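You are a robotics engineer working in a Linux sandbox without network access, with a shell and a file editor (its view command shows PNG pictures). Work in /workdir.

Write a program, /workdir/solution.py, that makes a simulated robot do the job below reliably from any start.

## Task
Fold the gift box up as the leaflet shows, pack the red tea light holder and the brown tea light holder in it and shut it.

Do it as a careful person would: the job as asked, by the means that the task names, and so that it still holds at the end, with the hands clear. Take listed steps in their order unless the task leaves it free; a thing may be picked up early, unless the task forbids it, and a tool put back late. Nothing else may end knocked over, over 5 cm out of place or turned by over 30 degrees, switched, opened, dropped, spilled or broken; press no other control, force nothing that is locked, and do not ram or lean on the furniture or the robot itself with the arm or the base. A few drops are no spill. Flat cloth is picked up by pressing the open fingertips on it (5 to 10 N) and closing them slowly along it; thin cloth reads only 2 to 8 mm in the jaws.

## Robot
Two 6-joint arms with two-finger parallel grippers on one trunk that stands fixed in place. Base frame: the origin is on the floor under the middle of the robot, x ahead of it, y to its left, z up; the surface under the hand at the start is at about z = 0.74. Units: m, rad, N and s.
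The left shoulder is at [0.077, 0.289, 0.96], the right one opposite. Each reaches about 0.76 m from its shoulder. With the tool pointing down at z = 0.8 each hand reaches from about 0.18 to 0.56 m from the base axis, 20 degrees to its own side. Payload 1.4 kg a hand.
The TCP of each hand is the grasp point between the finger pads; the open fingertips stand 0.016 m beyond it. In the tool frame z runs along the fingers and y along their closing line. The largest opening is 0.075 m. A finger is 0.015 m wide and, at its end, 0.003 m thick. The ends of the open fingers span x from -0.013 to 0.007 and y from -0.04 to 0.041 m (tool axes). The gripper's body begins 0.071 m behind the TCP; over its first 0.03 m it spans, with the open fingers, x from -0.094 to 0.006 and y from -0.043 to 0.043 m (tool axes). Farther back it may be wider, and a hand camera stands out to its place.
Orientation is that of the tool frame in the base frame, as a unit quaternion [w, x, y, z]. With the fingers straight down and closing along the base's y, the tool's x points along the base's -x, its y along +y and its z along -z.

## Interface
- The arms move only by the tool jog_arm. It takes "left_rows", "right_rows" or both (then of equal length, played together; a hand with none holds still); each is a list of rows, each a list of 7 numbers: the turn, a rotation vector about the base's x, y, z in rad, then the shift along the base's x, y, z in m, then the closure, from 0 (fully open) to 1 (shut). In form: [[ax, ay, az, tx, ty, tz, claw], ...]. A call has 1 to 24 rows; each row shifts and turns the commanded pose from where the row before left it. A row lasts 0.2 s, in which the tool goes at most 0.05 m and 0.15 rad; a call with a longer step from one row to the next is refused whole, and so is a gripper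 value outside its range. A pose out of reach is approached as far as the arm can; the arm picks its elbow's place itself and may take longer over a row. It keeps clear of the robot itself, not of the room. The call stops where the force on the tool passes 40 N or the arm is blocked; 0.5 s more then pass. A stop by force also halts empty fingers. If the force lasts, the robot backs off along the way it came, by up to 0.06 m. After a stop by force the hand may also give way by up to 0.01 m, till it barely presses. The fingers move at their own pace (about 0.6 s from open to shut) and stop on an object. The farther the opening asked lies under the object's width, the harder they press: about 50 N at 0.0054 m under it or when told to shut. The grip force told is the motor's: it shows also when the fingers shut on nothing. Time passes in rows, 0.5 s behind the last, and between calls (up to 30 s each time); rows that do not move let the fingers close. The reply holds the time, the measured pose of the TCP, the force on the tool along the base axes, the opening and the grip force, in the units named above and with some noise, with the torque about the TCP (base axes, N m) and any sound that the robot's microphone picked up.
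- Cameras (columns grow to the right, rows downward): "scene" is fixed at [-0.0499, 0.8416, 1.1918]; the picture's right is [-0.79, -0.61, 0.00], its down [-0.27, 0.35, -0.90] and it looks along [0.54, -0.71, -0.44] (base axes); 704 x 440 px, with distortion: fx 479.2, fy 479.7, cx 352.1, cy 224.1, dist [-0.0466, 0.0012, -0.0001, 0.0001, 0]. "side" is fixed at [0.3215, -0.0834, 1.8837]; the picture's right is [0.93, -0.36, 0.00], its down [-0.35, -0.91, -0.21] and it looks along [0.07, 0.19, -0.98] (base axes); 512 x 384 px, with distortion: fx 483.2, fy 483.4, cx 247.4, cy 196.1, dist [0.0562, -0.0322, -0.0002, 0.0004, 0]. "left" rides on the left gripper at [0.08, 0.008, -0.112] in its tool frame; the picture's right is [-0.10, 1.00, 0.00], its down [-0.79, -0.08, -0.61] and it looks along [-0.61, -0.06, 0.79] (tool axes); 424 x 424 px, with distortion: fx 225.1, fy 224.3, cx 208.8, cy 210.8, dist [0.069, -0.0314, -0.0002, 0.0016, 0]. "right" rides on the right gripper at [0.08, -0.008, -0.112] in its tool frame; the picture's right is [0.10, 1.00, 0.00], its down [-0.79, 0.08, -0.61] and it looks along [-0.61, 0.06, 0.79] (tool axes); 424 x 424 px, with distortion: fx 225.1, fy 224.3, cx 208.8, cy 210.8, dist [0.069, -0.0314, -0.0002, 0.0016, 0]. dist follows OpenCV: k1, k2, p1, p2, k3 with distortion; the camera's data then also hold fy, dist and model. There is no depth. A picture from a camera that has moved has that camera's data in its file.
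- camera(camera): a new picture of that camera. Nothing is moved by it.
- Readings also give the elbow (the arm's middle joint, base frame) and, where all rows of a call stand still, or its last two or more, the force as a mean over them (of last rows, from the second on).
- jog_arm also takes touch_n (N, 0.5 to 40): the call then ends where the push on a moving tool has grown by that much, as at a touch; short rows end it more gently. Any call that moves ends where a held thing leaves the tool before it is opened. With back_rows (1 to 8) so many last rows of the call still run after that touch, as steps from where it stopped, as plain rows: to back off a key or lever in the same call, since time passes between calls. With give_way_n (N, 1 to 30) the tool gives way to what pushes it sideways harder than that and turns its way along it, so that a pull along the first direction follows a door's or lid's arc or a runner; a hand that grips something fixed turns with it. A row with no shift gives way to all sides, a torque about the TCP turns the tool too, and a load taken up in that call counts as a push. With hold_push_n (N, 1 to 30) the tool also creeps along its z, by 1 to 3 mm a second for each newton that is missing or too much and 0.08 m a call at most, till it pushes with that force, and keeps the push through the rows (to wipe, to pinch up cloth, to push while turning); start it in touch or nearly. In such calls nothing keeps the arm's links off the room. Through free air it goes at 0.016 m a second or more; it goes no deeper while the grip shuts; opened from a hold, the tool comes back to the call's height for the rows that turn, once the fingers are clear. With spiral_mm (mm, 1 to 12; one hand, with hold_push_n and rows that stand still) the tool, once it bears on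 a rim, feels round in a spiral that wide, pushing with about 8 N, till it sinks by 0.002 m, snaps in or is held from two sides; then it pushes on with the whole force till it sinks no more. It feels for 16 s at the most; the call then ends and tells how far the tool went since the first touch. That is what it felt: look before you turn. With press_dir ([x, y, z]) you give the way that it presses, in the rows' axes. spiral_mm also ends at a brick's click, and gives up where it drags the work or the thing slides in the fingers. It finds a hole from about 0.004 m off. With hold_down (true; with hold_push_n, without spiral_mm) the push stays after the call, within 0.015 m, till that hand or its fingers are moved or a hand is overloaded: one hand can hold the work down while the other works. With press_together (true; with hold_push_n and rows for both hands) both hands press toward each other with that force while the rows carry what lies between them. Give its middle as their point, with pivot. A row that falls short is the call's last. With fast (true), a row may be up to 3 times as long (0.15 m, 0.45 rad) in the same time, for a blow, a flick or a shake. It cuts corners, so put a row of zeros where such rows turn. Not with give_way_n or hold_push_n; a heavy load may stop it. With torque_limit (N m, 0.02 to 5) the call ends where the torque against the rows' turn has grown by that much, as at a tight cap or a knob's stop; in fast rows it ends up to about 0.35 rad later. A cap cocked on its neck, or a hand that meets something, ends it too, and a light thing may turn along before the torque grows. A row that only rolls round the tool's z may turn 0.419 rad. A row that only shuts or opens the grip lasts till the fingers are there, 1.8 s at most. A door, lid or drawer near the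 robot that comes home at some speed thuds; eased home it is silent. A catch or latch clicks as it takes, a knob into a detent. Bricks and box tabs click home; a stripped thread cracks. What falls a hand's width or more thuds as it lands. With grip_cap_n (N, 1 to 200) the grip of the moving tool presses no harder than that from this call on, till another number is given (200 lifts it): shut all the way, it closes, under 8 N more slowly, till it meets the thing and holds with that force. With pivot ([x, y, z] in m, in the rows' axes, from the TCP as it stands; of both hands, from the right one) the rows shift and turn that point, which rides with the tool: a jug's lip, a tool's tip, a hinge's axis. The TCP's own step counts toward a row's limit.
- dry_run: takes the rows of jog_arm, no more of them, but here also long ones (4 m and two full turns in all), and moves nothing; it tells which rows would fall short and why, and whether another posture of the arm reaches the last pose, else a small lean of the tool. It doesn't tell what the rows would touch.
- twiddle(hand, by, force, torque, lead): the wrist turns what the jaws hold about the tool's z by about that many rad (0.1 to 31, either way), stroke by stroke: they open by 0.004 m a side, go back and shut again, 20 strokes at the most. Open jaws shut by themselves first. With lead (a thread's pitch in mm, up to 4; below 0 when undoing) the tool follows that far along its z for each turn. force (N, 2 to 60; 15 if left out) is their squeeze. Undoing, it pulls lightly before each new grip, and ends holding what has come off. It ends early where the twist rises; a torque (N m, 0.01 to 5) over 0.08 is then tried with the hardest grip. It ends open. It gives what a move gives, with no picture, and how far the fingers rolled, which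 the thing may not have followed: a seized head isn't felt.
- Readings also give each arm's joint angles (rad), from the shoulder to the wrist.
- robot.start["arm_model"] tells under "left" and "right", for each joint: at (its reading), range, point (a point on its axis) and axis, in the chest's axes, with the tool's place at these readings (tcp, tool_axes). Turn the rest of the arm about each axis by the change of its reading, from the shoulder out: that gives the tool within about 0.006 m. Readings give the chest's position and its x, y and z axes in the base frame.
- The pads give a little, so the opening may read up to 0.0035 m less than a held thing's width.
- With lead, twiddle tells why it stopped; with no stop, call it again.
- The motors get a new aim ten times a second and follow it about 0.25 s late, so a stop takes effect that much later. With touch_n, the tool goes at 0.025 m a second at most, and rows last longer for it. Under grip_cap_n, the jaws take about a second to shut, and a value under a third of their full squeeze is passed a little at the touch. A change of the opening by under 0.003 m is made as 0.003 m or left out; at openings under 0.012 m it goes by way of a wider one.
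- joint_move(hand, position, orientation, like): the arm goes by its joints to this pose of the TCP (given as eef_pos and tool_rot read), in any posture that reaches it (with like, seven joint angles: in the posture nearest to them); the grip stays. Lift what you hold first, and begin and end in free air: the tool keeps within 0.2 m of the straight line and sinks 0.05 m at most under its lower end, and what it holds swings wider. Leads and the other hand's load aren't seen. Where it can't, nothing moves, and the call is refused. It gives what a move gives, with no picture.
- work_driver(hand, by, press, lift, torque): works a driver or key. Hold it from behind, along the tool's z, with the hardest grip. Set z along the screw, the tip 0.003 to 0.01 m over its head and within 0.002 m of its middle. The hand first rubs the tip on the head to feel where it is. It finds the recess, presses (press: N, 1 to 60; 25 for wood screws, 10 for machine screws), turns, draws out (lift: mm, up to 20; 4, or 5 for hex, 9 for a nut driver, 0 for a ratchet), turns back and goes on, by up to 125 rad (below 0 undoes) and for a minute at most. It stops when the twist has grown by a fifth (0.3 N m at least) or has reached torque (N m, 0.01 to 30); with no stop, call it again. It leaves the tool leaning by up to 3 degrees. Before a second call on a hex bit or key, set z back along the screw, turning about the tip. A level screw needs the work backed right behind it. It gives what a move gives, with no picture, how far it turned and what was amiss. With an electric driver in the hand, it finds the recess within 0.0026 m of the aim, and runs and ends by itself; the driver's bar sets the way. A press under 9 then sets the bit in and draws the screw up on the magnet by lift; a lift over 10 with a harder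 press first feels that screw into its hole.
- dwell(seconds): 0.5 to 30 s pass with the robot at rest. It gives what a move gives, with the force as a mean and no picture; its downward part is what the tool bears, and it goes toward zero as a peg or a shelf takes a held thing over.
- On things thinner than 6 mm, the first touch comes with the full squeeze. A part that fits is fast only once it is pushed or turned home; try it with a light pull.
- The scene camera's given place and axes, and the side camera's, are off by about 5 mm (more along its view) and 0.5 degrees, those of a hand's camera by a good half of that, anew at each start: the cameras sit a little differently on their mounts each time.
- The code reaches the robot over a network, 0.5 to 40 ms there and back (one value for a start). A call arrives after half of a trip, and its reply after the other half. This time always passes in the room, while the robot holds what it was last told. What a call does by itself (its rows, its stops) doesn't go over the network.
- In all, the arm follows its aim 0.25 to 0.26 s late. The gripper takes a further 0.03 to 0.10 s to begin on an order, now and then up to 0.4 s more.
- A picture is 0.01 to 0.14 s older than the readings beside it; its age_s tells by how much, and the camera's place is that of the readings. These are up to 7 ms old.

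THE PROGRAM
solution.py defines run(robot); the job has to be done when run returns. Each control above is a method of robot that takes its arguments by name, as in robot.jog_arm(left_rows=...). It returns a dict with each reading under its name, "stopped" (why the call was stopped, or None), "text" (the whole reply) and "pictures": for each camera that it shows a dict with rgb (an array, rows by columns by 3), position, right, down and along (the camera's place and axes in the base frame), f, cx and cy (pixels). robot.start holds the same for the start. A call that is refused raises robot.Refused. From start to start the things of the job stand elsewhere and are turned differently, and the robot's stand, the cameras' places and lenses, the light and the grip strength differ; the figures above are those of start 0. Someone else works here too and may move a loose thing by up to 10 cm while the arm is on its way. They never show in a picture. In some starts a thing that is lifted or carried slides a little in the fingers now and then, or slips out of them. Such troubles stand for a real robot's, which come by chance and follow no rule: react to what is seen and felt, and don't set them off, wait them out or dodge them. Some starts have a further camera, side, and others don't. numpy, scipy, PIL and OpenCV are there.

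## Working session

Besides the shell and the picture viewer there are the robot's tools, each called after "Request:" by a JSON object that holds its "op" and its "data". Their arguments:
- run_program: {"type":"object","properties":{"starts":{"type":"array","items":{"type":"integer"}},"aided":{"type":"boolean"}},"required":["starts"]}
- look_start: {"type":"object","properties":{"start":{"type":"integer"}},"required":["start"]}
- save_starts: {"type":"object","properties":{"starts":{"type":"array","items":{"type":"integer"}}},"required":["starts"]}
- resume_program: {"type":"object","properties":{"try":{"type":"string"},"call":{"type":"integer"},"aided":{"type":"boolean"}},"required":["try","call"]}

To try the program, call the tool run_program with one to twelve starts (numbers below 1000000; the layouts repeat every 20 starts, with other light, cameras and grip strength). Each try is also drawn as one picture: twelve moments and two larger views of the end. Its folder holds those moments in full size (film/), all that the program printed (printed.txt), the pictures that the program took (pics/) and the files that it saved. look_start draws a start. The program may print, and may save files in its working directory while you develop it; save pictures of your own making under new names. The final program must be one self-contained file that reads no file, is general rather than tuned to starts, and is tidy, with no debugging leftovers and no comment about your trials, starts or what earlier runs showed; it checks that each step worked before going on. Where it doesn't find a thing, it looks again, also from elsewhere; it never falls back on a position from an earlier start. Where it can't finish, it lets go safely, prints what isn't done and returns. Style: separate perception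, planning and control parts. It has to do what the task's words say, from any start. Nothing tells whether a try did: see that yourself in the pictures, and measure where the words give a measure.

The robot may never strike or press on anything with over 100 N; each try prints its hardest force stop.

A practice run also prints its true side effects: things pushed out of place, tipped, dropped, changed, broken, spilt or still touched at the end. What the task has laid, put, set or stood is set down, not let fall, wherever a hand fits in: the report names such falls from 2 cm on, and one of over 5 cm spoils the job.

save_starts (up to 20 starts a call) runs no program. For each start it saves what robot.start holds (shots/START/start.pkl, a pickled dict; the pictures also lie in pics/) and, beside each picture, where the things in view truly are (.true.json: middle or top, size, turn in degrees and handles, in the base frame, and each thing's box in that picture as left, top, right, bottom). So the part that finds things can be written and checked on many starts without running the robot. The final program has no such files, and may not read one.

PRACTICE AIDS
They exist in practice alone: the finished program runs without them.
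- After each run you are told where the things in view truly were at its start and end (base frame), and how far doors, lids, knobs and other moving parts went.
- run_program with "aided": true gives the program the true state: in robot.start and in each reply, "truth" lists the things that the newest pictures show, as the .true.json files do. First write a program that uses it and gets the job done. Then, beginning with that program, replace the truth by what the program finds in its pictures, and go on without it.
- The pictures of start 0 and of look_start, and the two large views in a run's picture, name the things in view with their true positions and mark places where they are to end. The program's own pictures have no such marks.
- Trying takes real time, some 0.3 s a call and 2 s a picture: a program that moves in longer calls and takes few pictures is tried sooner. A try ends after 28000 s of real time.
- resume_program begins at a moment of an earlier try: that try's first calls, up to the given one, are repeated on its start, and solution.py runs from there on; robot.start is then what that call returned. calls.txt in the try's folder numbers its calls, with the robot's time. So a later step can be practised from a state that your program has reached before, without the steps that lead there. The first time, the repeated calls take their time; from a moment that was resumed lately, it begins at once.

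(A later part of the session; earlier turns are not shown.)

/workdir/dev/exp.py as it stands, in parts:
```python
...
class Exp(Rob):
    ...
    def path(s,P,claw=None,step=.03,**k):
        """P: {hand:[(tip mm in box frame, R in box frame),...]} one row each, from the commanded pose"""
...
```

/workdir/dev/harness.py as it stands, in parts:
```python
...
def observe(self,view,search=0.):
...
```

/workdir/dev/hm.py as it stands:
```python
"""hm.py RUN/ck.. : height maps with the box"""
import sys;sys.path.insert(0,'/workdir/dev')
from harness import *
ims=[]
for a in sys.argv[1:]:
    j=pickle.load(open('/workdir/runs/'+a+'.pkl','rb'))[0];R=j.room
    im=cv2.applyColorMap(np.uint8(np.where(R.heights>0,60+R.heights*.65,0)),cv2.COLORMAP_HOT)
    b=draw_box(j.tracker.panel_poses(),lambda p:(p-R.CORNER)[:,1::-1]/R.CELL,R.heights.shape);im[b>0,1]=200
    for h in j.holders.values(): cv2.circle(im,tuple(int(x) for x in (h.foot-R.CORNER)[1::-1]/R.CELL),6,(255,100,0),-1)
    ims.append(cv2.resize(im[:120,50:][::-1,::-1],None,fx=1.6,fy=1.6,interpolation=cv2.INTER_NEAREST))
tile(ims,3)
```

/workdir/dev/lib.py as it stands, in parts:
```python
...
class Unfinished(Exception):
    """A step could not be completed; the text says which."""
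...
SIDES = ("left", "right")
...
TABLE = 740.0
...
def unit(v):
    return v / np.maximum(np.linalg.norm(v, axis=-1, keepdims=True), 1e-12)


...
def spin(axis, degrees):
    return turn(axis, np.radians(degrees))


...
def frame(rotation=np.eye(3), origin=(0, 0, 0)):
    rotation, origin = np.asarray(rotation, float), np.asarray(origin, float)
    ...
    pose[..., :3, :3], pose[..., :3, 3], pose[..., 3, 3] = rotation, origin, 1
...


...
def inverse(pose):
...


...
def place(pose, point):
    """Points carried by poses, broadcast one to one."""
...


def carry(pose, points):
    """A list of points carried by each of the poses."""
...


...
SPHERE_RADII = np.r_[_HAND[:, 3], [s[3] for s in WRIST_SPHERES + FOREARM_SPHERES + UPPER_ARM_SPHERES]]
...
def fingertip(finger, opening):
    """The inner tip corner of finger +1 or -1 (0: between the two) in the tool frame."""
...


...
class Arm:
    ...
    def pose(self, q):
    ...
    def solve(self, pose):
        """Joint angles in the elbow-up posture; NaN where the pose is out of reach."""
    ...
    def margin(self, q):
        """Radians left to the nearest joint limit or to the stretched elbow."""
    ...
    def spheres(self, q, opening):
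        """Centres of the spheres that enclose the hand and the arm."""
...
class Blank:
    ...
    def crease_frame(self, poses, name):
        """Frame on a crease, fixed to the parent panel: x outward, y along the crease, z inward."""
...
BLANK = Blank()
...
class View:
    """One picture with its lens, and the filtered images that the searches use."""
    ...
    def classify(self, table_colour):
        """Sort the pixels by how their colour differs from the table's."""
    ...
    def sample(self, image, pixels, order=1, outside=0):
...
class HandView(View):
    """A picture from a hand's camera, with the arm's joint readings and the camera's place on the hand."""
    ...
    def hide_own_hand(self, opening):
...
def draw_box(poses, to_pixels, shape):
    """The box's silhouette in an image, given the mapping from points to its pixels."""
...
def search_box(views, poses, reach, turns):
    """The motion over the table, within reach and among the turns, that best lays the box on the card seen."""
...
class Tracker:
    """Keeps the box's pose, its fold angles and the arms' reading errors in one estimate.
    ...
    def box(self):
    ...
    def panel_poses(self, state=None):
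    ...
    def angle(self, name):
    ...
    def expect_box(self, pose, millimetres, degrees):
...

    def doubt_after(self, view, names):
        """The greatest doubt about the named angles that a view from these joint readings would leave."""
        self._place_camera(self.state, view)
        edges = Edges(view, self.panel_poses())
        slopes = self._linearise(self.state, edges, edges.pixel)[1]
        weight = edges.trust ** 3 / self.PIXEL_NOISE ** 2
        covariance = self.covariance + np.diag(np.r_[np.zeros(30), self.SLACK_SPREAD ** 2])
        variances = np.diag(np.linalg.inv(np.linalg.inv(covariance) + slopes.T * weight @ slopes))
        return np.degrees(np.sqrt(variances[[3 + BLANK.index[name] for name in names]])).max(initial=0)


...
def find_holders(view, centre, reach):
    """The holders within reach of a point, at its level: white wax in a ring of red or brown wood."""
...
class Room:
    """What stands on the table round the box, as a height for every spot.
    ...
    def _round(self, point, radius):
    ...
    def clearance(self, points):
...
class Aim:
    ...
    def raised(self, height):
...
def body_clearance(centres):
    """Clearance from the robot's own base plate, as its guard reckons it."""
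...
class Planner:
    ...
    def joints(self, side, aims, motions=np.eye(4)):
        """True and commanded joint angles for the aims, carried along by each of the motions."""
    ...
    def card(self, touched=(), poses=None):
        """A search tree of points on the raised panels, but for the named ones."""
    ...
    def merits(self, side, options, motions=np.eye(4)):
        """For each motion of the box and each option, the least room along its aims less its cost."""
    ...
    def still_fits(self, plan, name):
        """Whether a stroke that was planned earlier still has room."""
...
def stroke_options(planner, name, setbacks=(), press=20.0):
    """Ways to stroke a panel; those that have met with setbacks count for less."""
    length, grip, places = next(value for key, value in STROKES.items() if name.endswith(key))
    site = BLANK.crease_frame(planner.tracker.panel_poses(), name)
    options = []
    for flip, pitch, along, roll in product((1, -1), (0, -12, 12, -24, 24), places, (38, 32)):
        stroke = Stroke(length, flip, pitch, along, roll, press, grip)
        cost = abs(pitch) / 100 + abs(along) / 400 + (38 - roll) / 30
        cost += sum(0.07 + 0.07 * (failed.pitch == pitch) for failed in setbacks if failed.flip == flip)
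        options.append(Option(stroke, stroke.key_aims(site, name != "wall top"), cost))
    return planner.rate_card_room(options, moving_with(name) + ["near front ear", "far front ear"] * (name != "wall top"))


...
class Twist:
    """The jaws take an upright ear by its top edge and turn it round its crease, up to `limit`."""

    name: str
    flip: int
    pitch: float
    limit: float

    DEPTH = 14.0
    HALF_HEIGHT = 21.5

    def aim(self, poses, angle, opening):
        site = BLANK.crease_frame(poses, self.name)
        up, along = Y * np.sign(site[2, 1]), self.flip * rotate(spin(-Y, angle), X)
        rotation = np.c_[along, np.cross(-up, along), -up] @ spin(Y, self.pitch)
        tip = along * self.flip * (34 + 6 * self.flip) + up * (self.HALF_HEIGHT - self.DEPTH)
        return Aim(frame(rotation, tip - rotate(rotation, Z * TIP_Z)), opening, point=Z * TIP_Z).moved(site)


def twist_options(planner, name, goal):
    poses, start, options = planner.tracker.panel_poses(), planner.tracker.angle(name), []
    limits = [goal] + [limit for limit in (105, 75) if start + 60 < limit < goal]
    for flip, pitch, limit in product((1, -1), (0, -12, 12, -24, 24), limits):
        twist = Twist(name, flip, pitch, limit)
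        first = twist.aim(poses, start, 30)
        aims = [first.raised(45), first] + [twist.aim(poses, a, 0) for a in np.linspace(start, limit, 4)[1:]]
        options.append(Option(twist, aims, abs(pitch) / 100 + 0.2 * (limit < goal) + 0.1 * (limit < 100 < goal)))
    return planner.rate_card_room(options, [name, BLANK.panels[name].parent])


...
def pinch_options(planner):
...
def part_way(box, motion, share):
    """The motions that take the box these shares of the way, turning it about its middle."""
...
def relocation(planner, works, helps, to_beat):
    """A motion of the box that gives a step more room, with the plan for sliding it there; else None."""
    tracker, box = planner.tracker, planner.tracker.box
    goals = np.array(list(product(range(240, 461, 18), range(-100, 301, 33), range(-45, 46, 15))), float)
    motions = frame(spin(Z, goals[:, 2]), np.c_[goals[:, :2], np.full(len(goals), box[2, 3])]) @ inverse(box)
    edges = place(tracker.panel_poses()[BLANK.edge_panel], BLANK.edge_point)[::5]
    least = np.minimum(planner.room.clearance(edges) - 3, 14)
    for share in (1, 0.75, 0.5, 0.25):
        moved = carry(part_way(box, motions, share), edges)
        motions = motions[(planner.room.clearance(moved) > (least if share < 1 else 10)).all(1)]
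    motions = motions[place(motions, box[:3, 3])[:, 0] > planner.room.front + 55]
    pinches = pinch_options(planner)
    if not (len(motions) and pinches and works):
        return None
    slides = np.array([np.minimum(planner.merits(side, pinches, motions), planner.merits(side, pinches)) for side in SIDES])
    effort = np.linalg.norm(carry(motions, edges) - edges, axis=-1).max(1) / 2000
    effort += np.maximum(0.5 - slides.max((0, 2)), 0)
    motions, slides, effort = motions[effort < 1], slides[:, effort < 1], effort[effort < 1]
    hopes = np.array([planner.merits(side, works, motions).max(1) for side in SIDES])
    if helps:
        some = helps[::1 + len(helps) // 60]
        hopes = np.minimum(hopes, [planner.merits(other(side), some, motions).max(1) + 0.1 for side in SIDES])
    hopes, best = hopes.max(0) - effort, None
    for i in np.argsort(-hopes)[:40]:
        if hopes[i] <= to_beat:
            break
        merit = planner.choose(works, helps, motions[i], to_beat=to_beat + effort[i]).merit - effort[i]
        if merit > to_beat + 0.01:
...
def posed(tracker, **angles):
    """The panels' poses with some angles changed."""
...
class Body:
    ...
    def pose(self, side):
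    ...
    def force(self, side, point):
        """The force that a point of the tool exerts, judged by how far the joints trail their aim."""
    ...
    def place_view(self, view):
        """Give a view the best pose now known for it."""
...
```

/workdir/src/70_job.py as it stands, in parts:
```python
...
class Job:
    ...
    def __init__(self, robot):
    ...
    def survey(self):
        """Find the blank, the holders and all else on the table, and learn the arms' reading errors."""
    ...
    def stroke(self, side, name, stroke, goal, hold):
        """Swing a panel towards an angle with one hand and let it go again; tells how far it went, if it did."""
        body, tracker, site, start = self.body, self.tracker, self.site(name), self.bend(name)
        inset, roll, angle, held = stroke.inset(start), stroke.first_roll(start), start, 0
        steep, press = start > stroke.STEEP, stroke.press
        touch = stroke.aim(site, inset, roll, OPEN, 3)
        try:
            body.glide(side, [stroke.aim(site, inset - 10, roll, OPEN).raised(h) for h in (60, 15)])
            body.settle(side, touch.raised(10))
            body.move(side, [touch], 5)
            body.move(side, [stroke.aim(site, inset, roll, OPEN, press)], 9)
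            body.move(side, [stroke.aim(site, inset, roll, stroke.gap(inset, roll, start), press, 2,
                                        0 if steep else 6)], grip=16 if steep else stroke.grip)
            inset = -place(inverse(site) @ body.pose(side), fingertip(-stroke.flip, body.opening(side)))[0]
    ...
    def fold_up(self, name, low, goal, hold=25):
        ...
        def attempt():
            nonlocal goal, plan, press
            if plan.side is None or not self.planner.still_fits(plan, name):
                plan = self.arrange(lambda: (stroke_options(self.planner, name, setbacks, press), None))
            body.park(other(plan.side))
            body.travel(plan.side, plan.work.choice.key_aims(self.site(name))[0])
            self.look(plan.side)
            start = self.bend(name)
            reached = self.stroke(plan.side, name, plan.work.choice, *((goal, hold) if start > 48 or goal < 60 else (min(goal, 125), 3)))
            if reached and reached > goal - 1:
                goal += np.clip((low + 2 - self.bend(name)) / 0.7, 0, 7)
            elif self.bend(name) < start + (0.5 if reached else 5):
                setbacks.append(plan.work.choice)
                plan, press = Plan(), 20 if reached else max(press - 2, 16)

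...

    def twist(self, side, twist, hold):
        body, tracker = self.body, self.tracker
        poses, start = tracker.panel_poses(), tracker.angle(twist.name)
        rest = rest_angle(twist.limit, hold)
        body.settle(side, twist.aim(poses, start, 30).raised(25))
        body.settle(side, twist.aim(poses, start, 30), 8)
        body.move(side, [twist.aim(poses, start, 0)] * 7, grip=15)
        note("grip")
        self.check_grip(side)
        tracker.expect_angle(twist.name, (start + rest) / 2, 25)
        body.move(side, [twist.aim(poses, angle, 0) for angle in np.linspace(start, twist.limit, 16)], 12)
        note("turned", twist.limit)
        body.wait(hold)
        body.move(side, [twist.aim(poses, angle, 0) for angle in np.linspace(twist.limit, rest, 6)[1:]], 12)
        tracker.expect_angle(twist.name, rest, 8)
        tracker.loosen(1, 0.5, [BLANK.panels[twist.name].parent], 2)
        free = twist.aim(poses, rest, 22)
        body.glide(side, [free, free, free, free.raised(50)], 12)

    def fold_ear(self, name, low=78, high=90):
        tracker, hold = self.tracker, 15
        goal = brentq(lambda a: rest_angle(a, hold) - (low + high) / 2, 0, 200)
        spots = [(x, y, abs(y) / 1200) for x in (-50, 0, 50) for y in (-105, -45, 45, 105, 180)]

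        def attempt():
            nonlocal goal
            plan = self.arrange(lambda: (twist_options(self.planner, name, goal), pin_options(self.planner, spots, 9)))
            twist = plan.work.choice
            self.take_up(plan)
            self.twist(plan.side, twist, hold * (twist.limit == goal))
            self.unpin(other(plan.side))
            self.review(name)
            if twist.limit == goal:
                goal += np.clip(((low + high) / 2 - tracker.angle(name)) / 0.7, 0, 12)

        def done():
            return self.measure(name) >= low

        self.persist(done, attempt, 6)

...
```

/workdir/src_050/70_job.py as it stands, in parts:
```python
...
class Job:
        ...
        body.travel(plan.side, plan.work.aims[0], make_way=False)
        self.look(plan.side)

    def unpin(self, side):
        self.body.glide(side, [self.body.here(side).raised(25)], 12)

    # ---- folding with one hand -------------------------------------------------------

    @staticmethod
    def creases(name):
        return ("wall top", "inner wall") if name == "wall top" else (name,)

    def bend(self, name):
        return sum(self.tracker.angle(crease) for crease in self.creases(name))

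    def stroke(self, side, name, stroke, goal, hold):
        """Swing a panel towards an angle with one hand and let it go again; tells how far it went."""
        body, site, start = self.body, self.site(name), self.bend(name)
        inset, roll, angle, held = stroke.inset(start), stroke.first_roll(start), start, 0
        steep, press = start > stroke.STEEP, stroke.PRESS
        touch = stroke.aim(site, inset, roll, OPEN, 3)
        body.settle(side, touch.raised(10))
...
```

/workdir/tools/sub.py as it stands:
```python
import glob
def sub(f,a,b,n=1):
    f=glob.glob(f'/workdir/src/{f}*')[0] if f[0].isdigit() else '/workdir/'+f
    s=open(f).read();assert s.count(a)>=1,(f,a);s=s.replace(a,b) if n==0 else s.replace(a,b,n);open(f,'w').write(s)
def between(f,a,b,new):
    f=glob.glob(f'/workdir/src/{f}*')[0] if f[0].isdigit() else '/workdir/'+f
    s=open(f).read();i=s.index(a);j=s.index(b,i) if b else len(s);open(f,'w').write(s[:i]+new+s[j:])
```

```bash
cd /workdir && head -12 runs/068_start35/out.txt | cut -c1-100; ls runs/068_start35/ runs/068_start35/pics | head -50 | tr '\n' ' '; cat src/40_scene.py; cat dev/ll.py
```

```text
21   look l q0.46/0.89 j[0 0 0]  err [ -20  136 -177]
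21   look l q0.37/0.79 j[0 0 0]  err [ -20  136 -177]
21   look r q0.52/0.91 j[0 0 0]  err [ -20  136 -177]
21   look r q0.40/0.80 j[0 0 0]  err [ -20  136 -177]
21   look l q0.39/0.73 j[0 0 0]  err [ -20  136 -177]
21   look l q0.29/0.88 j[0 0 0]  err [ -20  136 -177]
21   look r q0.47/0.89 j[0 0 0]  err [ -20  136 -177]
21   look l q0.38/0.49 j[0 0 0]  err [ -20  136 -177]
21   look r q0.62/0.90 j[-43  18 -10]  err [ -26  143 -182]
21   look r q0.70/0.93 j[5 1 0]  err [ -33  140 -180]
21 survey 3 1 195.0 [ 444.7 -221.1  740. ] [ 276.1 -251.2  740. ] | r [126.3 643.2 255.9] F[0 0 0] f
21 === MARK survey t 39  (368, 16, 0, 3.0, 0)
runs/068_start35/: calls.txt ck21.pkl ck38.pkl film film.png look021.jpg look024.jpg look030.jpg look032.jpg look034.jpg look036.jpg look038.jpg looks.pkl out.txt pics printed.txt snap039.jpg solution.py  runs/068_start35/pics: 000_left.json 000_left.png 000_right.json 000_right.png 000_scene.json 000_scene.png 000_side.json 000_side.png 004_right.json 004_right.png 007_right.json 007_right.png 009_right.json 009_right.png 012_right.json 012_right.png 014_right.json 014_right.png 017_left.json 017_left.png 019_left.json 019_left.png 022_left.json 022_left.png 024_left.json 024_left.png 027_left.json 027_left.png 031_left.json 

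HOLDER_RADIUS = 28.5
HOLDER_HEIGHT = 19.0


@dataclass
class Holder:
    """A tea light holder as one view shows it; `foot` is the middle of its underside."""

    colour: str
    foot: np.ndarray
    clarity: float


def find_holders(view, centre, reach):
    """The holders within reach of a point, at its level: white wax in a ring of red or brown wood."""
    cell, height = 1.5, centre[2] + HOLDER_HEIGHT - 1
    count = 2 * int((reach + 45) / cell)
    wax, wood, ground, shown, red = (view.from_above(image, centre, height, cell, count) for image in
                                     (view.wax, view.wood, view.table | view.card, view.usable, view.redness))
    radius = np.hypot(*np.mgrid[-30:31, -30:31]) * cell

    def share(image, inner, outer):
        band = (radius >= inner) & (radius < outer)
        return cv2.filter2D(image, -1, np.float32(band / band.sum()))

    clarity = share(wax, 0, 15) * share(wood, 22, 26) * (share(shown, 19, 24) > 0.93) * (share(ground, 35, 45) > 0.3)
    holders, (rows, columns) = [], np.ogrid[:count, :count]
    while clarity.max() > 0.5:
        row, column = np.unravel_index(clarity.argmax(), clarity.shape)
        distance = np.hypot(rows - row, columns - column) * cell
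        moments = cv2.moments(wax * (distance < 25))
        middle = np.array([moments["m10"], moments["m01"]]) / moments["m00"]
        colour = "red" if np.percentile(red[(distance > 22) & (distance < 26)], 70) > 0.55 else "brown"
        holders.append(Holder(colour, centre + np.r_[(middle - count // 2) * cell, 0], clarity.max()))
        clarity[distance < 45] = 0
    return holders


class Room:
    """What stands on the table round the box, as a height for every spot.

    Until it has been surveyed, the whole table counts as crowded and the leaflets as near.
    """

    CELL = 5.0
    CORNER = np.array([60.0, -800.0, TABLE])
    SHAPE = (140, 340, 70)
    CROWDED = 150.0
    LEAFLET_SLOPE = 2.6
    LEAFLET_HEIGHT = 300.0

    def __init__(self):
        self.x, self.y, self.z = (low + self.CELL * np.arange(n) for low, n in zip(self.CORNER, self.SHAPE))
        self.front = 230.0
        self.heights = np.maximum(self.CROWDED, self._bank(np.full(len(self.y), 455.0)))
        self.furnish([])

    def _bank(self, foot):
        return np.clip((self.x[:, None] - foot) * self.LEAFLET_SLOPE, 0, self.LEAFLET_HEIGHT)

    def _round(self, point, radius):
        return np.hypot(self.x[:, None] - point[0], self.y - point[1]) < radius

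    def survey(self, views, poses, holders):
        """Carve away all space through which some view shows bare table or the blank."""
        levels = np.arange(0, self.CROWDED + 1, 10)
        points = np.stack(np.meshgrid(self.x, self.y, TABLE + levels, indexing="ij"), -1)
        free, table = np.zeros(points.shape[:3], bool), np.zeros(points.shape[:2], bool)
        free[..., -1] = True
        for view in views:
            blank = cv2.dilate(draw_box(poses, view.pixels, view.usable.shape), np.ones((9, 9), np.uint8)) > 0
            bare = cv2.medianBlur(np.uint8(view.table | (view.card & blank)), 3)
            bare = cv2.morphologyEx(bare, cv2.MORPH_CLOSE, np.ones((4, 4), np.uint8))
            pixels = view.pixels(points)
            free |= view.sample(cv2.erode(bare, np.ones((5, 5), np.uint8)), pixels, 0) > 0
            table |= view.sample(cv2.medianBlur(np.uint8(view.table), 5), pixels[:, :, 0], 0) > 0
        heights = levels[free.argmax(-1)]
        self.front = np.percentile(self.x[table.argmax(0)][table.sum(0) > 20], 25)
        blank = draw_box(poses, lambda p: (p - self.CORNER)[:, 1::-1] / self.CELL, heights.shape)
        heights[cv2.dilate(blank, np.ones((3, 3), np.uint8)) > 0] = 0
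        for holder in holders:
            heights[self._round(holder.foot, HOLDER_RADIUS + np.where(heights > 30, 17, 32))] = 0
        first, foot = self.x[(heights == 0).argmax(0)], self.x[::-1][(heights[::-1] == 0).argmax(0)]
        heights = np.where(self.x[:, None] > foot, self._bank(foot), heights)
        heights[self.x[:, None] < np.clip(first, self.front + 20, self.front + 60)] = 0
        self.heights = heights
        self.furnish(holders)

    def furnish(self, holders):
        """Work out the distance from every point to the things, these holders included."""
        heights = self.heights.copy()
        for holder in holders:
            heights[self._round(holder.foot, HOLDER_RADIUS)] = HOLDER_HEIGHT + 2
        self.distance = np.uint8(distance_transform_edt(self.z - TABLE >= heights[..., None], self.CELL).clip(0, 255))

    def clearance(self, points):
        cells = ((points - self.CORNER) / self.CELL + 0.5).astype(int).clip(0, np.array(self.SHAPE) - 1)
        return self.distance[cells[..., 0], cells[..., 1], cells[..., 2]].astype(float)
"""load logged looks"""
import sys,pickle;sys.path.insert(0,'/workdir/dev')
from viz import *
np.set_printoptions(precision=1,suppress=True,linewidth=200)
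_S=pickle.load(open('/workdir/shots/0/start.pkl','rb'))
ARMS={s:Arm(_S['arm_model'][s],_S['chest position']) for s in SIDES}
def looks(run): return pickle.load(open(f'/workdir/runs/{run}/looks.pkl','rb'))
def build(e):
    n,side,pic,us,reading,mount,before,tr,box,search,tc,fresh=e
    v=HandView(pic,side,reading,np.eye(4));v.mount=mount;v.usable=np.unpackbits(us)[:v.usable.size].reshape(v.usable.shape).copy();v.classify(tc)
    T=Tracker(ARMS);T.state,T.covariance,T.correction=before[0].copy(),before[1].copy(),dict(before[2]);v.pose=T.camera_pose(v)
    return T,v
```

```bash
cd /workdir && export OMP_NUM_THREADS=1 OPENBLAS_NUM_THREADS=1 && cat > dev/why.py <<'E'
"""why no room: per limit, the best option's room"""
import sys,pickle;sys.path.insert(0,'/workdir/dev')
from harness import *
lib.note=lambda *a:0
def load(ck):
    j=pickle.load(open('/workdir/runs/'+ck+'.pkl','rb'))[0];return j
def parts(pl,side,o,motion=np.eye(4)):
    arm=pl.tracker.arms[side];tr,cm=pl.joints(side,o.aims,motion);w=np.array([a.opening for a in o.aims])
    if np.isnan(cm).any(): return None
    tips=np.array([carry(motion@a.pose,fingertip([-1,1],a.opening)) for a in o.aims])[...,0].min(-1)-pl.room.front
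    return dict(lim=(np.minimum(arm.margin(cm),arm.margin(tr))-.03)/.12,guard=(body_clearance(arm.spheres(cm,w))-4)/20,things=(pl.room.clearance(arm.spheres(tr,w))-SPHERE_RADII).min(-1)/15,
       edge=np.where([a.force[2]<-5 for a in o.aims],tips/20-.2,9),card=np.array([o.room]))
def why(pl,opts,top=3,motion=np.eye(4)):
    for side in SIDES:
        R=[(min(v.min() for v in p.values()),o,p) for o in opts for p in [parts(pl,side,o,motion)] if p]
        for m,o,p in sorted(R,key=lambda r:-r[0])[:top]: print('  ',side,f'{m:.2f}',str(o.choice)[-70:],' '.join(f'{k}{v.min():.2f}@{v.argmin()}' for k,v in p.items()))
E
python3 - <<'E'
import sys;sys.path.insert(0,'dev')
from why import *
j=load('068_start33/ck20');pl=j.planner
print(j.tracker.box[:3,3],j.room.front,np.degrees(j.tracker.state[18:30]))
for n in ('far side','near side','far wing','flap'):
    print(n);why(pl,stroke_options(pl,n),2)
j=load('068_start24/ck302');pl=j.planner
print(j.tracker.box[:3,3],j.room.front,np.degrees(j.tracker.state[18:30]))
why(pl,twist_options(pl,'near back ear',140));why(pl,pinch_options(pl))
E
python3 dev/hm.py 068_start24/ck302 068_start27/ck20 068_start33/ck20; grep -E "slide|carry" runs/068_start24/out.txt | cut -c1-150
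```

```text
[221.  132.  741.5] 140.0 [-0.7  0.1  0.9  2.5  0.1  3.   1.5 -0.1  1.  -0.3 -0.  -1.3]
far side
   left -0.04 length=47.9, flip=1, pitch=24, along=50, roll=32, press=20.0, grip=13) lim3.87@0 guard-0.04@4 things3.67@1 edge5.70@3 card1.00@0
   left -0.06 length=47.9, flip=1, pitch=24, along=25, roll=32, press=20.0, grip=13) lim3.40@0 guard-0.06@4 things3.67@1 edge5.77@3 card1.00@0
   right -1.23 gth=47.9, flip=-1, pitch=-12, along=-50, roll=32, press=20.0, grip=13) lim4.08@0 guard-1.23@4 things4.27@1 edge6.05@4 card1.00@0
   right -1.27 gth=47.9, flip=-1, pitch=-12, along=-25, roll=32, press=20.0, grip=13) lim2.45@0 guard-1.27@4 things4.27@1 edge5.99@3 card1.00@0
near side
   left -3.12 length=47.9, flip=-1, pitch=0, along=50, roll=38, press=20.0, grip=13) lim4.59@4 guard-2.27@1 things6.73@3 edge-3.12@1 card1.00@0
   left -3.12 length=47.9, flip=-1, pitch=0, along=50, roll=32, press=20.0, grip=13) lim5.47@4 guard-2.27@1 things6.93@3 edge-3.12@1 card1.00@0
   right -3.12 (length=47.9, flip=1, pitch=0, along=50, roll=38, press=20.0, grip=13) lim0.77@4 guard-2.26@1 things8.47@4 edge-3.12@1 card1.00@0
   right -3.12 (length=47.9, flip=1, pitch=0, along=50, roll=32, press=20.0, grip=13) lim1.97@4 guard-2.26@1 things9.40@4 edge-3.12@1 card1.00@0
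far wing
   left -0.78 ength=39.7, flip=1, pitch=24, along=-15, roll=32, press=20.0, grip=13) lim0.76@4 guard-0.78@4 things4.40@1 edge5.10@3 card1.00@0
   left -0.93 ngth=39.7, flip=-1, pitch=24, along=-15, roll=32, press=20.0, grip=13) lim2.26@4 guard-0.93@4 things2.93@3 edge5.13@3 card1.00@0
flap
   left 1.00 (length=39.3, flip=1, pitch=24, along=0, roll=32, press=20.0, grip=13) lim4.38@0 guard1.39@1 things2.87@4 edge2.67@1 card1.00@0
   left 1.00 ength=39.3, flip=1, pitch=24, along=-30, roll=32, press=20.0, grip=13) lim3.89@0 guard2.84@1 things1.00@4 edge4.17@1 card1.00@0
[259.6  28.5 741.5] 125.0 [ 0.7  0.1  0.5  0.9 -0.3  0.6 -0.8  0.4  0.6  2.8  0.3 -0.8]
   left -0.57 Twist(name='near back ear', flip=-1, pitch=12, limit=140) lim0.73@1 guard-0.57@1 things10.87@3 edge9.00@0 card1.00@0
   left -0.57 Twist(name='near back ear', flip=-1, pitch=12, limit=105) lim0.73@1 guard-0.57@1 things10.67@3 edge9.00@0 card1.00@0
   left -0.57 Twist(name='near back ear', flip=-1, pitch=12, limit=75) lim0.73@1 guard-0.57@1 things10.67@4 edge9.00@0 card1.00@0
   right -1.47 Twist(name='near back ear', flip=-1, pitch=0, limit=105) lim0.51@0 guard-1.47@1 things12.47@3 edge9.00@0 card1.00@0
   right -1.47 Twist(name='near back ear', flip=-1, pitch=0, limit=75) lim0.51@0 guard-1.47@1 things12.47@4 edge9.00@0 card1.00@0
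   right -1.61 Twist(name='near back ear', flip=-1, pitch=-12, limit=105) lim1.83@4 guard-1.61@1 things13.20@0 edge9.00@0 card1.00@0
   left 1.00 Pinch(name='far side', flip=1, pitch=0, along=0) lim4.01@0 guard6.22@1 things5.73@1 edge9.00@0 card1.00@0
   left 1.00 Pinch(name='far side', flip=1, pitch=0, along=-30) lim3.51@0 guard5.87@1 things6.53@1 edge9.00@0 card1.00@0
   left 1.00 Pinch(name='far side', flip=1, pitch=0, along=30) lim4.42@0 guard6.57@1 things5.40@1 edge9.00@0 card1.00@0
   right 1.00 Pinch(name='far side', flip=-1, pitch=0, along=0) lim3.33@0 guard6.79@1 things4.73@1 edge9.00@0 card1.00@0
   right 1.00 Pinch(name='far side', flip=-1, pitch=0, along=-30) lim4.04@0 guard6.65@1 things5.07@1 edge9.00@0 card1.00@0
   right 1.00 Pinch(name='far side', flip=-1, pitch=0, along=30) lim2.37@0 guard6.09@1 things4.13@1 edge9.00@0 card1.00@0
129 carry right 0.7 Grasp(foot=array([ 509.8, -116.9,  740. ]), yaw=np.float64(75.0), pitch=-27) Grasp(foot=array([ 395., -320.,  740.]), yaw=np.float
148 carry right 0.8 Grasp(foot=array([344.4, -93.7, 740. ]), yaw=np.float64(15.0), pitch=0) Grasp(foot=array([ 270., -420.,  740.]), yaw=np.float64(0.
167 slide left Pinch(name='far side', flip=1, pitch=-15, along=30) [330.  -1.] 30.0 0.8 | r [ -61.7 -575.9  189.5] F[0 0 0] f2 w75 | R85? RB-5? RF-5?
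268 slide right Pinch(name='far side', flip=-1, pitch=0, along=0) [258.  32.] -15.0 0.8 | r [ -62.6 -116.5  134.1] F[0 0 0] f4 w75 | R84 RB-5? RF-6 L8
```

View /workdir/view/a.png

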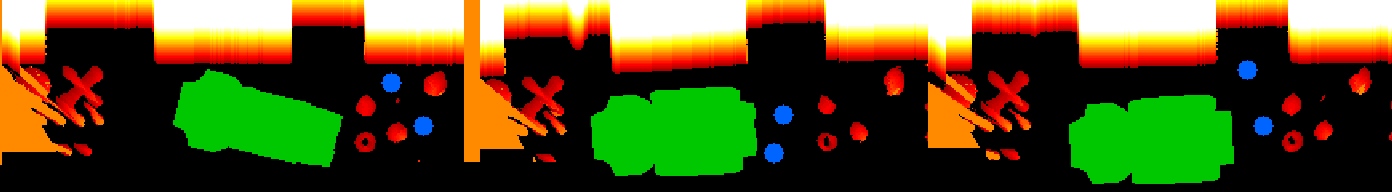

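```bash
cd /workdir && export OMP_NUM_THREADS=1 OPENBLAS_NUM_THREADS=1 && python3 - <<'E'
import sys;sys.path.insert(0,'dev')
from why import *
j=load('068_start24/ck302');pl=j.planner;T=j.tracker;box=T.box
print('foot',[pl.room.x[::-1][(pl.room.heights[::-1,int((y+800)/5)]==0).argmax()] for y in range(-100,500,50)])
W=twist_options(pl,'near back ear',140)
edges = place(T.panel_poses()[BLANK.edge_panel], BLANK.edge_point)[::5]
for yaw in (-30,-15,-7,0,15):
  print('yaw',yaw)
  for y in (-1,32,98,164,230,296):
    o=[]
    for x in range(258,367,18):
        m=frame(spin(Z,yaw),(x,y,741.5))@inverse(box)
        c=pl.room.clearance(carry(m,edges)).min()
        o.append(f'{c:3.0f}/{max(pl.merits(s,W,m).max() for s in SIDES):4.1f}')
    print(f'{y:4d}',' '.join(o))
E
```

```text
foot [np.float64(575.0), np.float64(575.0), np.float64(455.0), np.float64(455.0), np.float64(455.0), np.float64(455.0), np.float64(455.0), np.float64(460.0), np.float64(455.0), np.float64(455.0), np.float64(455.0), np.float64(570.0)]
yaw -30
  -1   0/ 0.7   0/ 0.9   0/ 1.0   0/ 1.0   0/ 1.0   0/ 1.0   0/ 1.0
  32   0/ 0.7   0/ 0.9   0/ 1.0   0/ 1.0   0/ 1.0   0/ 1.0   0/ 1.0
  98   0/ 0.7   0/ 0.9   0/ 1.0   0/ 1.0   0/ 1.0   0/ 1.0   0/ 1.0
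 164   0/ 0.7   0/ 0.9   0/ 1.0   0/ 1.0   0/ 1.0   0/ 1.0   0/ 1.0
 230   0/ 0.7   0/ 0.9   0/ 1.0   0/ 1.0   0/ 1.0   0/ 1.0   0/ 1.0
 296   0/ 0.5   0/ 0.8   0/ 0.9   0/ 1.0   0/ 1.0   0/ 1.0   0/ 1.0
yaw -15
  -1  15/-inf   0/-0.0   0/ 0.8   0/ 0.9   0/ 1.0   0/ 1.0   0/ 1.0
  32  18/-inf   5/-0.0   0/ 0.8   0/ 0.9   0/ 1.0   0/ 1.0   0/ 1.0
  98  15/-inf   0/-0.1   0/ 0.8   0/ 0.9   0/ 1.0   0/ 1.0   0/ 1.0
 164  15/-inf   0/-inf   0/ 0.7   0/ 0.9   0/ 1.0   0/ 1.0   0/ 1.0
 230  20/-inf  10/-inf   0/ 0.4   0/ 0.9   0/ 1.0   0/ 1.0   0/ 1.0
 296   0/-inf   0/-inf   0/ 0.4   0/ 0.9   0/ 1.0   0/ 1.0   0/ 1.0
yaw -7
  -1  26/-inf  25/-inf  15/-inf   0/ 0.5   0/ 0.8   0/ 0.8   0/ 0.9
  32  52/-inf  35/-inf  15/-inf   0/ 0.5   0/ 0.9   0/ 0.9   0/ 1.0
  98  50/-inf  30/-inf  15/-inf   0/ 0.5   0/ 0.9   0/ 1.0   0/ 1.0
 164  50/-inf  30/-inf  15/-inf   0/ 0.4   0/ 0.9   0/ 1.0   0/ 1.0
 230  20/-inf  20/-inf  20/-inf   5/ 0.3   0/ 0.9   0/ 1.0   0/ 1.0
 296   0/-inf   0/-inf   0/-inf   0/ 0.1   0/ 0.9   0/ 1.0   0/ 1.0
yaw 0
  -1  25/-inf  25/-inf  29/-inf  25/-inf  10/-0.3   0/ 0.9   0/ 1.0
  32  55/-inf  55/-inf  45/-inf  25/-inf  10/ 0.4   0/ 0.9   0/ 1.0
  98  80/-inf  60/-inf  45/-inf  25/-inf  10/ 0.5   0/ 0.9   0/ 1.0
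 164  80/-inf  60/-inf  45/-inf  25/-inf  10/ 0.5   0/ 0.9   0/ 1.0
 230  25/-inf  25/-inf  25/-inf  25/-inf  11/ 0.4   0/ 0.9   0/ 1.0
 296   0/-inf   0/-inf   0/-inf   0/-inf   0/ 0.3   0/ 0.9   0/ 1.0
yaw 15
  -1  18/-inf  26/-inf  30/-inf  25/-inf  20/-inf  20/-inf   5/ 0.5
  32  50/-inf  58/-inf  58/-inf  45/-inf  26/-inf  14/-inf   0/ 0.5
  98  85/-inf  66/-inf  50/-inf  33/-inf  15/-inf   0/-inf   0/ 0.3
 164  80/-inf  60/-inf  40/-inf  25/-inf   5/-inf   0/-inf   0/ 0.2
 230  39/-inf  29/-inf  20/-inf  20/-inf   7/-inf   0/-inf   0/ 0.2
 296   0/-inf   0/-inf   0/-inf   0/-inf   0/-inf   0/-inf   0/-inf
```

```bash
cd /workdir && export OMP_NUM_THREADS=1 OPENBLAS_NUM_THREADS=1 && PYTHONPATH=tools python3 - <<'E'
from sub import *
# survey: both ways round
between('70','''        for view in views:
            body.place_view(view)
        tracker.expect_box(frame(origin=(340''','''        for view in views:
            body.place_view(view)
        seen =''','''        for view in views:
            body.place_view(view)
        if not tracker.discover(views):
            raise Unfinished("the blank was not found")
''')
sub('30','''    def doubt_after(self, view, names):
''','''    def discover(self, views):
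        """Find the flat blank in some views, trying it both ways round; tells whether most of them bear it out."""
        self.expect_box(frame(origin=(340, 100, 0)), 30, 6)
        showing = sorted((view for view in views if view.card.sum() > 4000), key=lambda view: -view.card.sum())
        motions = [search_box(views, self.panel_poses(), 300, np.arange(-90, 90, 6) + half) for half in (0, 180)]
        outcomes = []
        for motion in motions:
            trial = deepcopy(self)
            trial.expect_box(motion @ self.box, 30, 6)
            outcomes.append((sum(trial.observe(view, search=70) * trial.quality for view in showing), trial))
        merit, best = max(outcomes, key=lambda outcome: outcome[0])
        self.state, self.covariance, self.correction = best.state, best.covariance, best.correction
        return merit > max(0.45 * len(showing), 1.2)

    def doubt_after(self, view, names):
''')
# small things by vote
between('40','''    def survey(self, views, poses, holders):''','''        self.front = np.percentile''','''    def survey(self, views, poses, holders):
        """Carve away all space through which some view shows bare table or the blank.

        Views that disagree a little would carve a small thing away, so on the table itself they vote.
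        """
        levels = np.arange(0, self.CROWDED + 1, 10)
        points = np.stack(np.meshgrid(self.x, self.y, TABLE + levels, indexing="ij"), -1)
        free, table, votes = np.zeros(points.shape[:3], bool), np.zeros(points.shape[:2], bool), 0
        free[..., -1] = True
        for view in views:
            blank = cv2.dilate(draw_box(poses, view.pixels, view.usable.shape), np.ones((9, 9), np.uint8)) > 0
            bare = cv2.medianBlur(np.uint8(view.table | (view.card & blank)), 3)
            bare = cv2.morphologyEx(bare, cv2.MORPH_CLOSE, np.ones((4, 4), np.uint8))
            pixels = view.pixels(points)
            free |= view.sample(cv2.erode(bare, np.ones((5, 5), np.uint8)), pixels, 0) > 0
            table |= view.sample(cv2.medianBlur(np.uint8(view.table), 5), pixels[:, :, 0], 0) > 0
            steep = unit(view.pose[:3, 3] - points[:, :, 0])[..., 2].clip(0) ** 4
            votes += steep * view.sample(view.usable * (1.0 - 2 * bare), pixels[:, :, 0], 0)
        heights = np.maximum(levels[free.argmax(-1)], 20 * (votes > 0))
''')
sub('40','heights[cv2.dilate(blank, np.ones((3, 3), np.uint8)) > 0] = 0','heights[cv2.dilate(blank, np.ones((5, 5), np.uint8)) > 0] = 0')
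# strokes in tight places
sub('50','product((1, -1), (0, -12, 12, -24, 24), places, (38, 32)):','product((1, -1), (0, -12, 12, -24, 24, -34, 34), places, (38, 32, 24)):')
sub('70','if plan.side is None or not self.planner.still_fits(plan, name):','if plan.merit < 0.5 or not self.planner.still_fits(plan, name):')
# twist with the side upright
sub('50','''    """The jaws take an upright ear by its top edge and turn it round its crease, up to `limit`."""
''','''    """The jaws take an ear by its top edge and turn it round its crease, up to `limit`, holding its side upright."""
''')
sub('50','''    def aim(self, poses, angle, opening):
        site = BLANK.crease_frame(poses, self.name)
        up, along''','''    @staticmethod
    def site(tracker, name):
        return BLANK.crease_frame(posed(tracker, **{BLANK.panels[name].parent: 89}), name)

    def aim(self, site, angle, opening):
        up, along''')
sub('50','poses, start, options = planner.tracker.panel_poses(), planner.tracker.angle(name), []','site, start, options = Twist.site(planner.tracker, name), planner.tracker.angle(name), []')
sub('50','''        first = twist.aim(poses, start, 30)
        aims = [first.raised(45), first] + [twist.aim(poses, a, 0)''','''        first = twist.aim(site, start, 34)
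        aims = [first.raised(45), first] + [twist.aim(site, a, 0)''')
import re
s=open('src/70_job.py').read()
a=s.index('    def twist(self');b=s.index('    def fold_ear')
t=s[a:b].replace('poses, start = tracker.panel_poses(), tracker.angle(twist.name)','site, start = twist.site(tracker, twist.name), tracker.angle(twist.name)').replace('aim(poses,','aim(site,').replace('start, 30)','start, 34)').replace('rest, 22)','rest, 26)')
open('src/70_job.py','w').write(s[:a]+t+s[b:])
# soft clearance
between('50','''    least = np.minimum(planner.room.clearance(edges) - 3, 14)''','''    motions = motions[place(motions, box[:3, 3])''','''    least = np.minimum(planner.room.clearance(edges) - 3, 4)
    for share in (1, 0.75, 0.5, 0.25):
        moved = carry(part_way(box, motions, share), edges)
        motions = motions[(planner.room.clearance(moved) > (least if share < 1 else 4)).all(1)]
''')
sub('50','''    effort += np.maximum(0.5 - slides.max((0, 2)), 0)
''','''    effort += np.maximum(0.5 - slides.max((0, 2)), 0)
    passing = np.array([planner.room.clearance(carry(part_way(box, motions, share), edges)) for share in (0.5, 0.75, 1)])
    effort += np.maximum(np.minimum(planner.room.clearance(edges), 15) - passing, 0).max((0, 2)) / 30
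''')
E
python3 tools/build.py; cat > dev/sv.py <<'E'
"""redo a run's survey offline: dev/sv.py RUN.. -> view/a.png"""
import sys,glob,json,pickle,time;sys.path.insert(0,'/workdir/dev')
from harness import *
from PIL import Image
lib.note=lambda *a:0
Tracker.observe=_obs=__import__('harness')._obs
out=[]
for run in sys.argv[1:]:
    ck=sorted(glob.glob(f'runs/{run}/ck*.pkl'),key=lambda f:int(f.split('ck')[-1][:-4]))[0];j,n,_=pickle.load(open(ck,'rb'));b=j.body;T=j.tracker
    old=T.box[:2,3];views=[]
    for f in sorted(glob.glob(f'runs/{run}/pics/*.json')):
        k,side=f.split('/')[-1][:-5].split('_')[:2]
        if side not in SIDES or not 0<int(k)<=n+1 or 'true' in f: continue
        d=json.load(open(f));d['rgb']=np.array(Image.open(f[:-5]+'.png').convert('RGB'));d.setdefault('f',d.get('fx'))
        hand=View(d).pose@inverse(b.lenses[side].given_mount);v=HandView(d,side,b.arms[side].solve(hand),hand);v.mount=b.lenses[side].mount
        v.hide_own_hand(75);v.classify(np.median(b.table_colours[side],0));views.append(v)
    T.__init__(T.arms)
    for v in views: b.place_view(v)
    t=time.time();ok=T.discover(views)
    for v in views: b.place_view(v)
    j.holders={h.colour:h for h in sorted((h for v in views for h in find_holders(v,np.array([400,-50,TABLE]),400)),key=lambda h:h.clarity)}
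    j.room.survey(views,T.panel_poses(),list(j.holders.values()))
    print(run,len(views),ok,old,T.box[:2,3],np.degrees(T.state[2]).round(),j.room.front,round(time.time()-t))
    h=j.room.heights;im=cv2.applyColorMap(np.uint8(np.clip(h*1.2+40*(h>0),0,255)),cv2.COLORMAP_HOT)
    im[draw_box(T.panel_poses(),lambda p:(p-Room.CORNER)[:,1::-1]/5,h.shape)>0]=(0,200,0)
    for o in j.holders.values(): im[j.room._round(o.foot,28)]=(255,100,0)
    out.append(cv2.resize(im[::-1,::-1][10:],None,fx=2,fy=2,interpolation=0))
out+=[0*out[0]]*(len(out)%2)
cv2.imwrite('view/a.png',np.vstack([np.hstack(out[i:i+2]) for i in range(0,len(out),2)]))
E
python3 dev/sv.py 068_start35 068_start27 068_start24 068_start33 068_start26 068_start32
```

```text
068_start35 8 True [335.4 156. ] [374.3   7. ] 3.0 220.0 13
068_start27 8 True [247.2 173.8] [249.3 170.5] 3.0 150.0 9
068_start24 8 True [260.8 179.3] [261.5 180.1] 10.0 155.0 8
068_start33 8 True [221. 132.] [222.3 132.8] 3.0 160.0 9
068_start26 8 True [373.9 199.1] [374.9 197.7] 18.0 220.0 12
068_start32 8 True [312.5 -35.4] [313.  -36.7] -4.0 170.0 13
```

View /workdir/view/a.png

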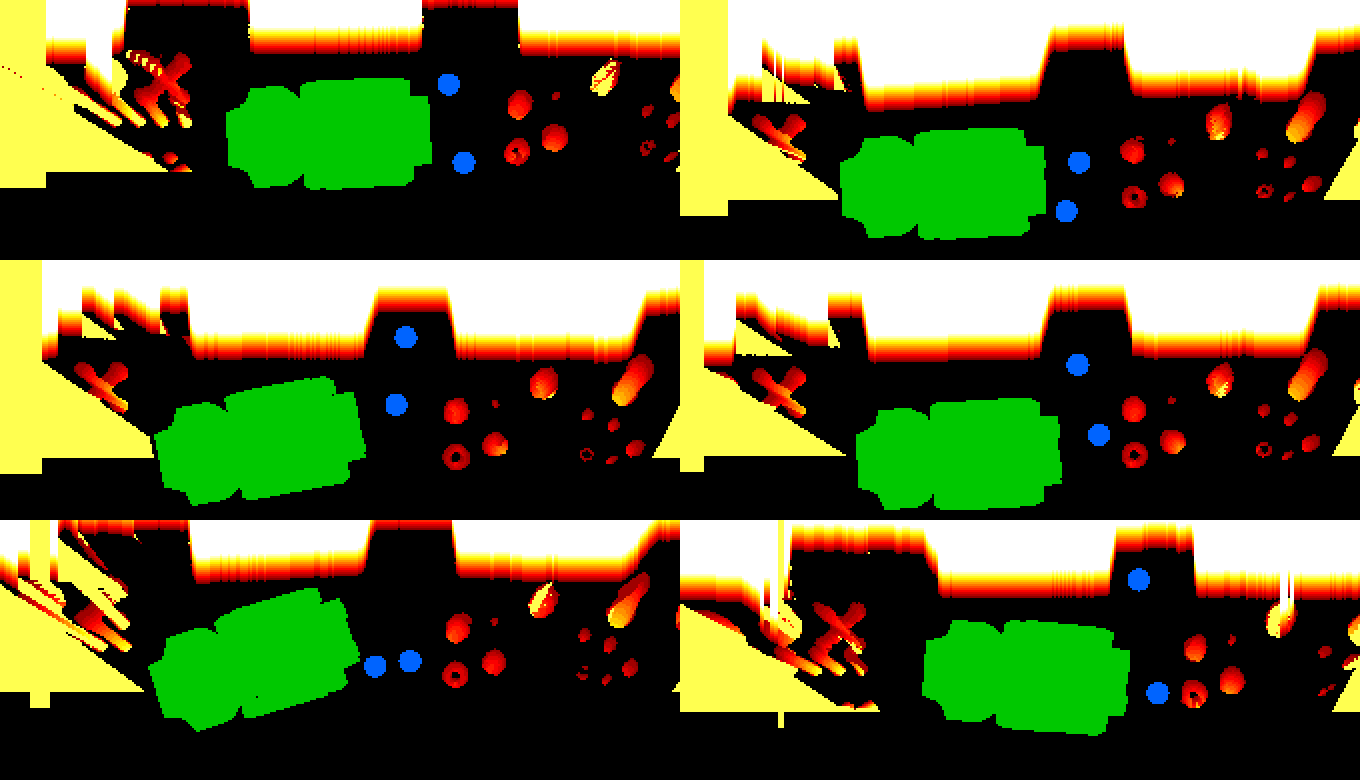

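```bash
cd /workdir && export OMP_NUM_THREADS=1 OPENBLAS_NUM_THREADS=1 && sed -i 's/(1.0 - 2 \* bare)/(1 - 1.3 * bare)/' src/40_scene.py && sed -i "s/not 0<int(k)<=n+1 or/int(k)==0 or len(views)>=10 or/" dev/sv.py && python3 tools/build.py && python3 dev/sv.py 068_start35 068_start27 068_start29 068_start30 068_start26 068_start32
```

```text
068_start35 10 True [335.4 156. ] [375.    6.8] 2.0 223.75 17
068_start27 10 True [247.2 173.8] [247.2 173.7] 3.0 135.0 12
068_start29 10 True [326.7 184.9] [326.7 184.9] -9.0 165.0 14
068_start30 10 True [273.2 258.7] [273.2 258.7] 2.0 140.0 12
068_start26 10 True [373.9 199.1] [373.9 199.1] 18.0 220.0 16
068_start32 10 True [312.5 -35.4] [312.5 -35.4] -4.0 170.0 14
```

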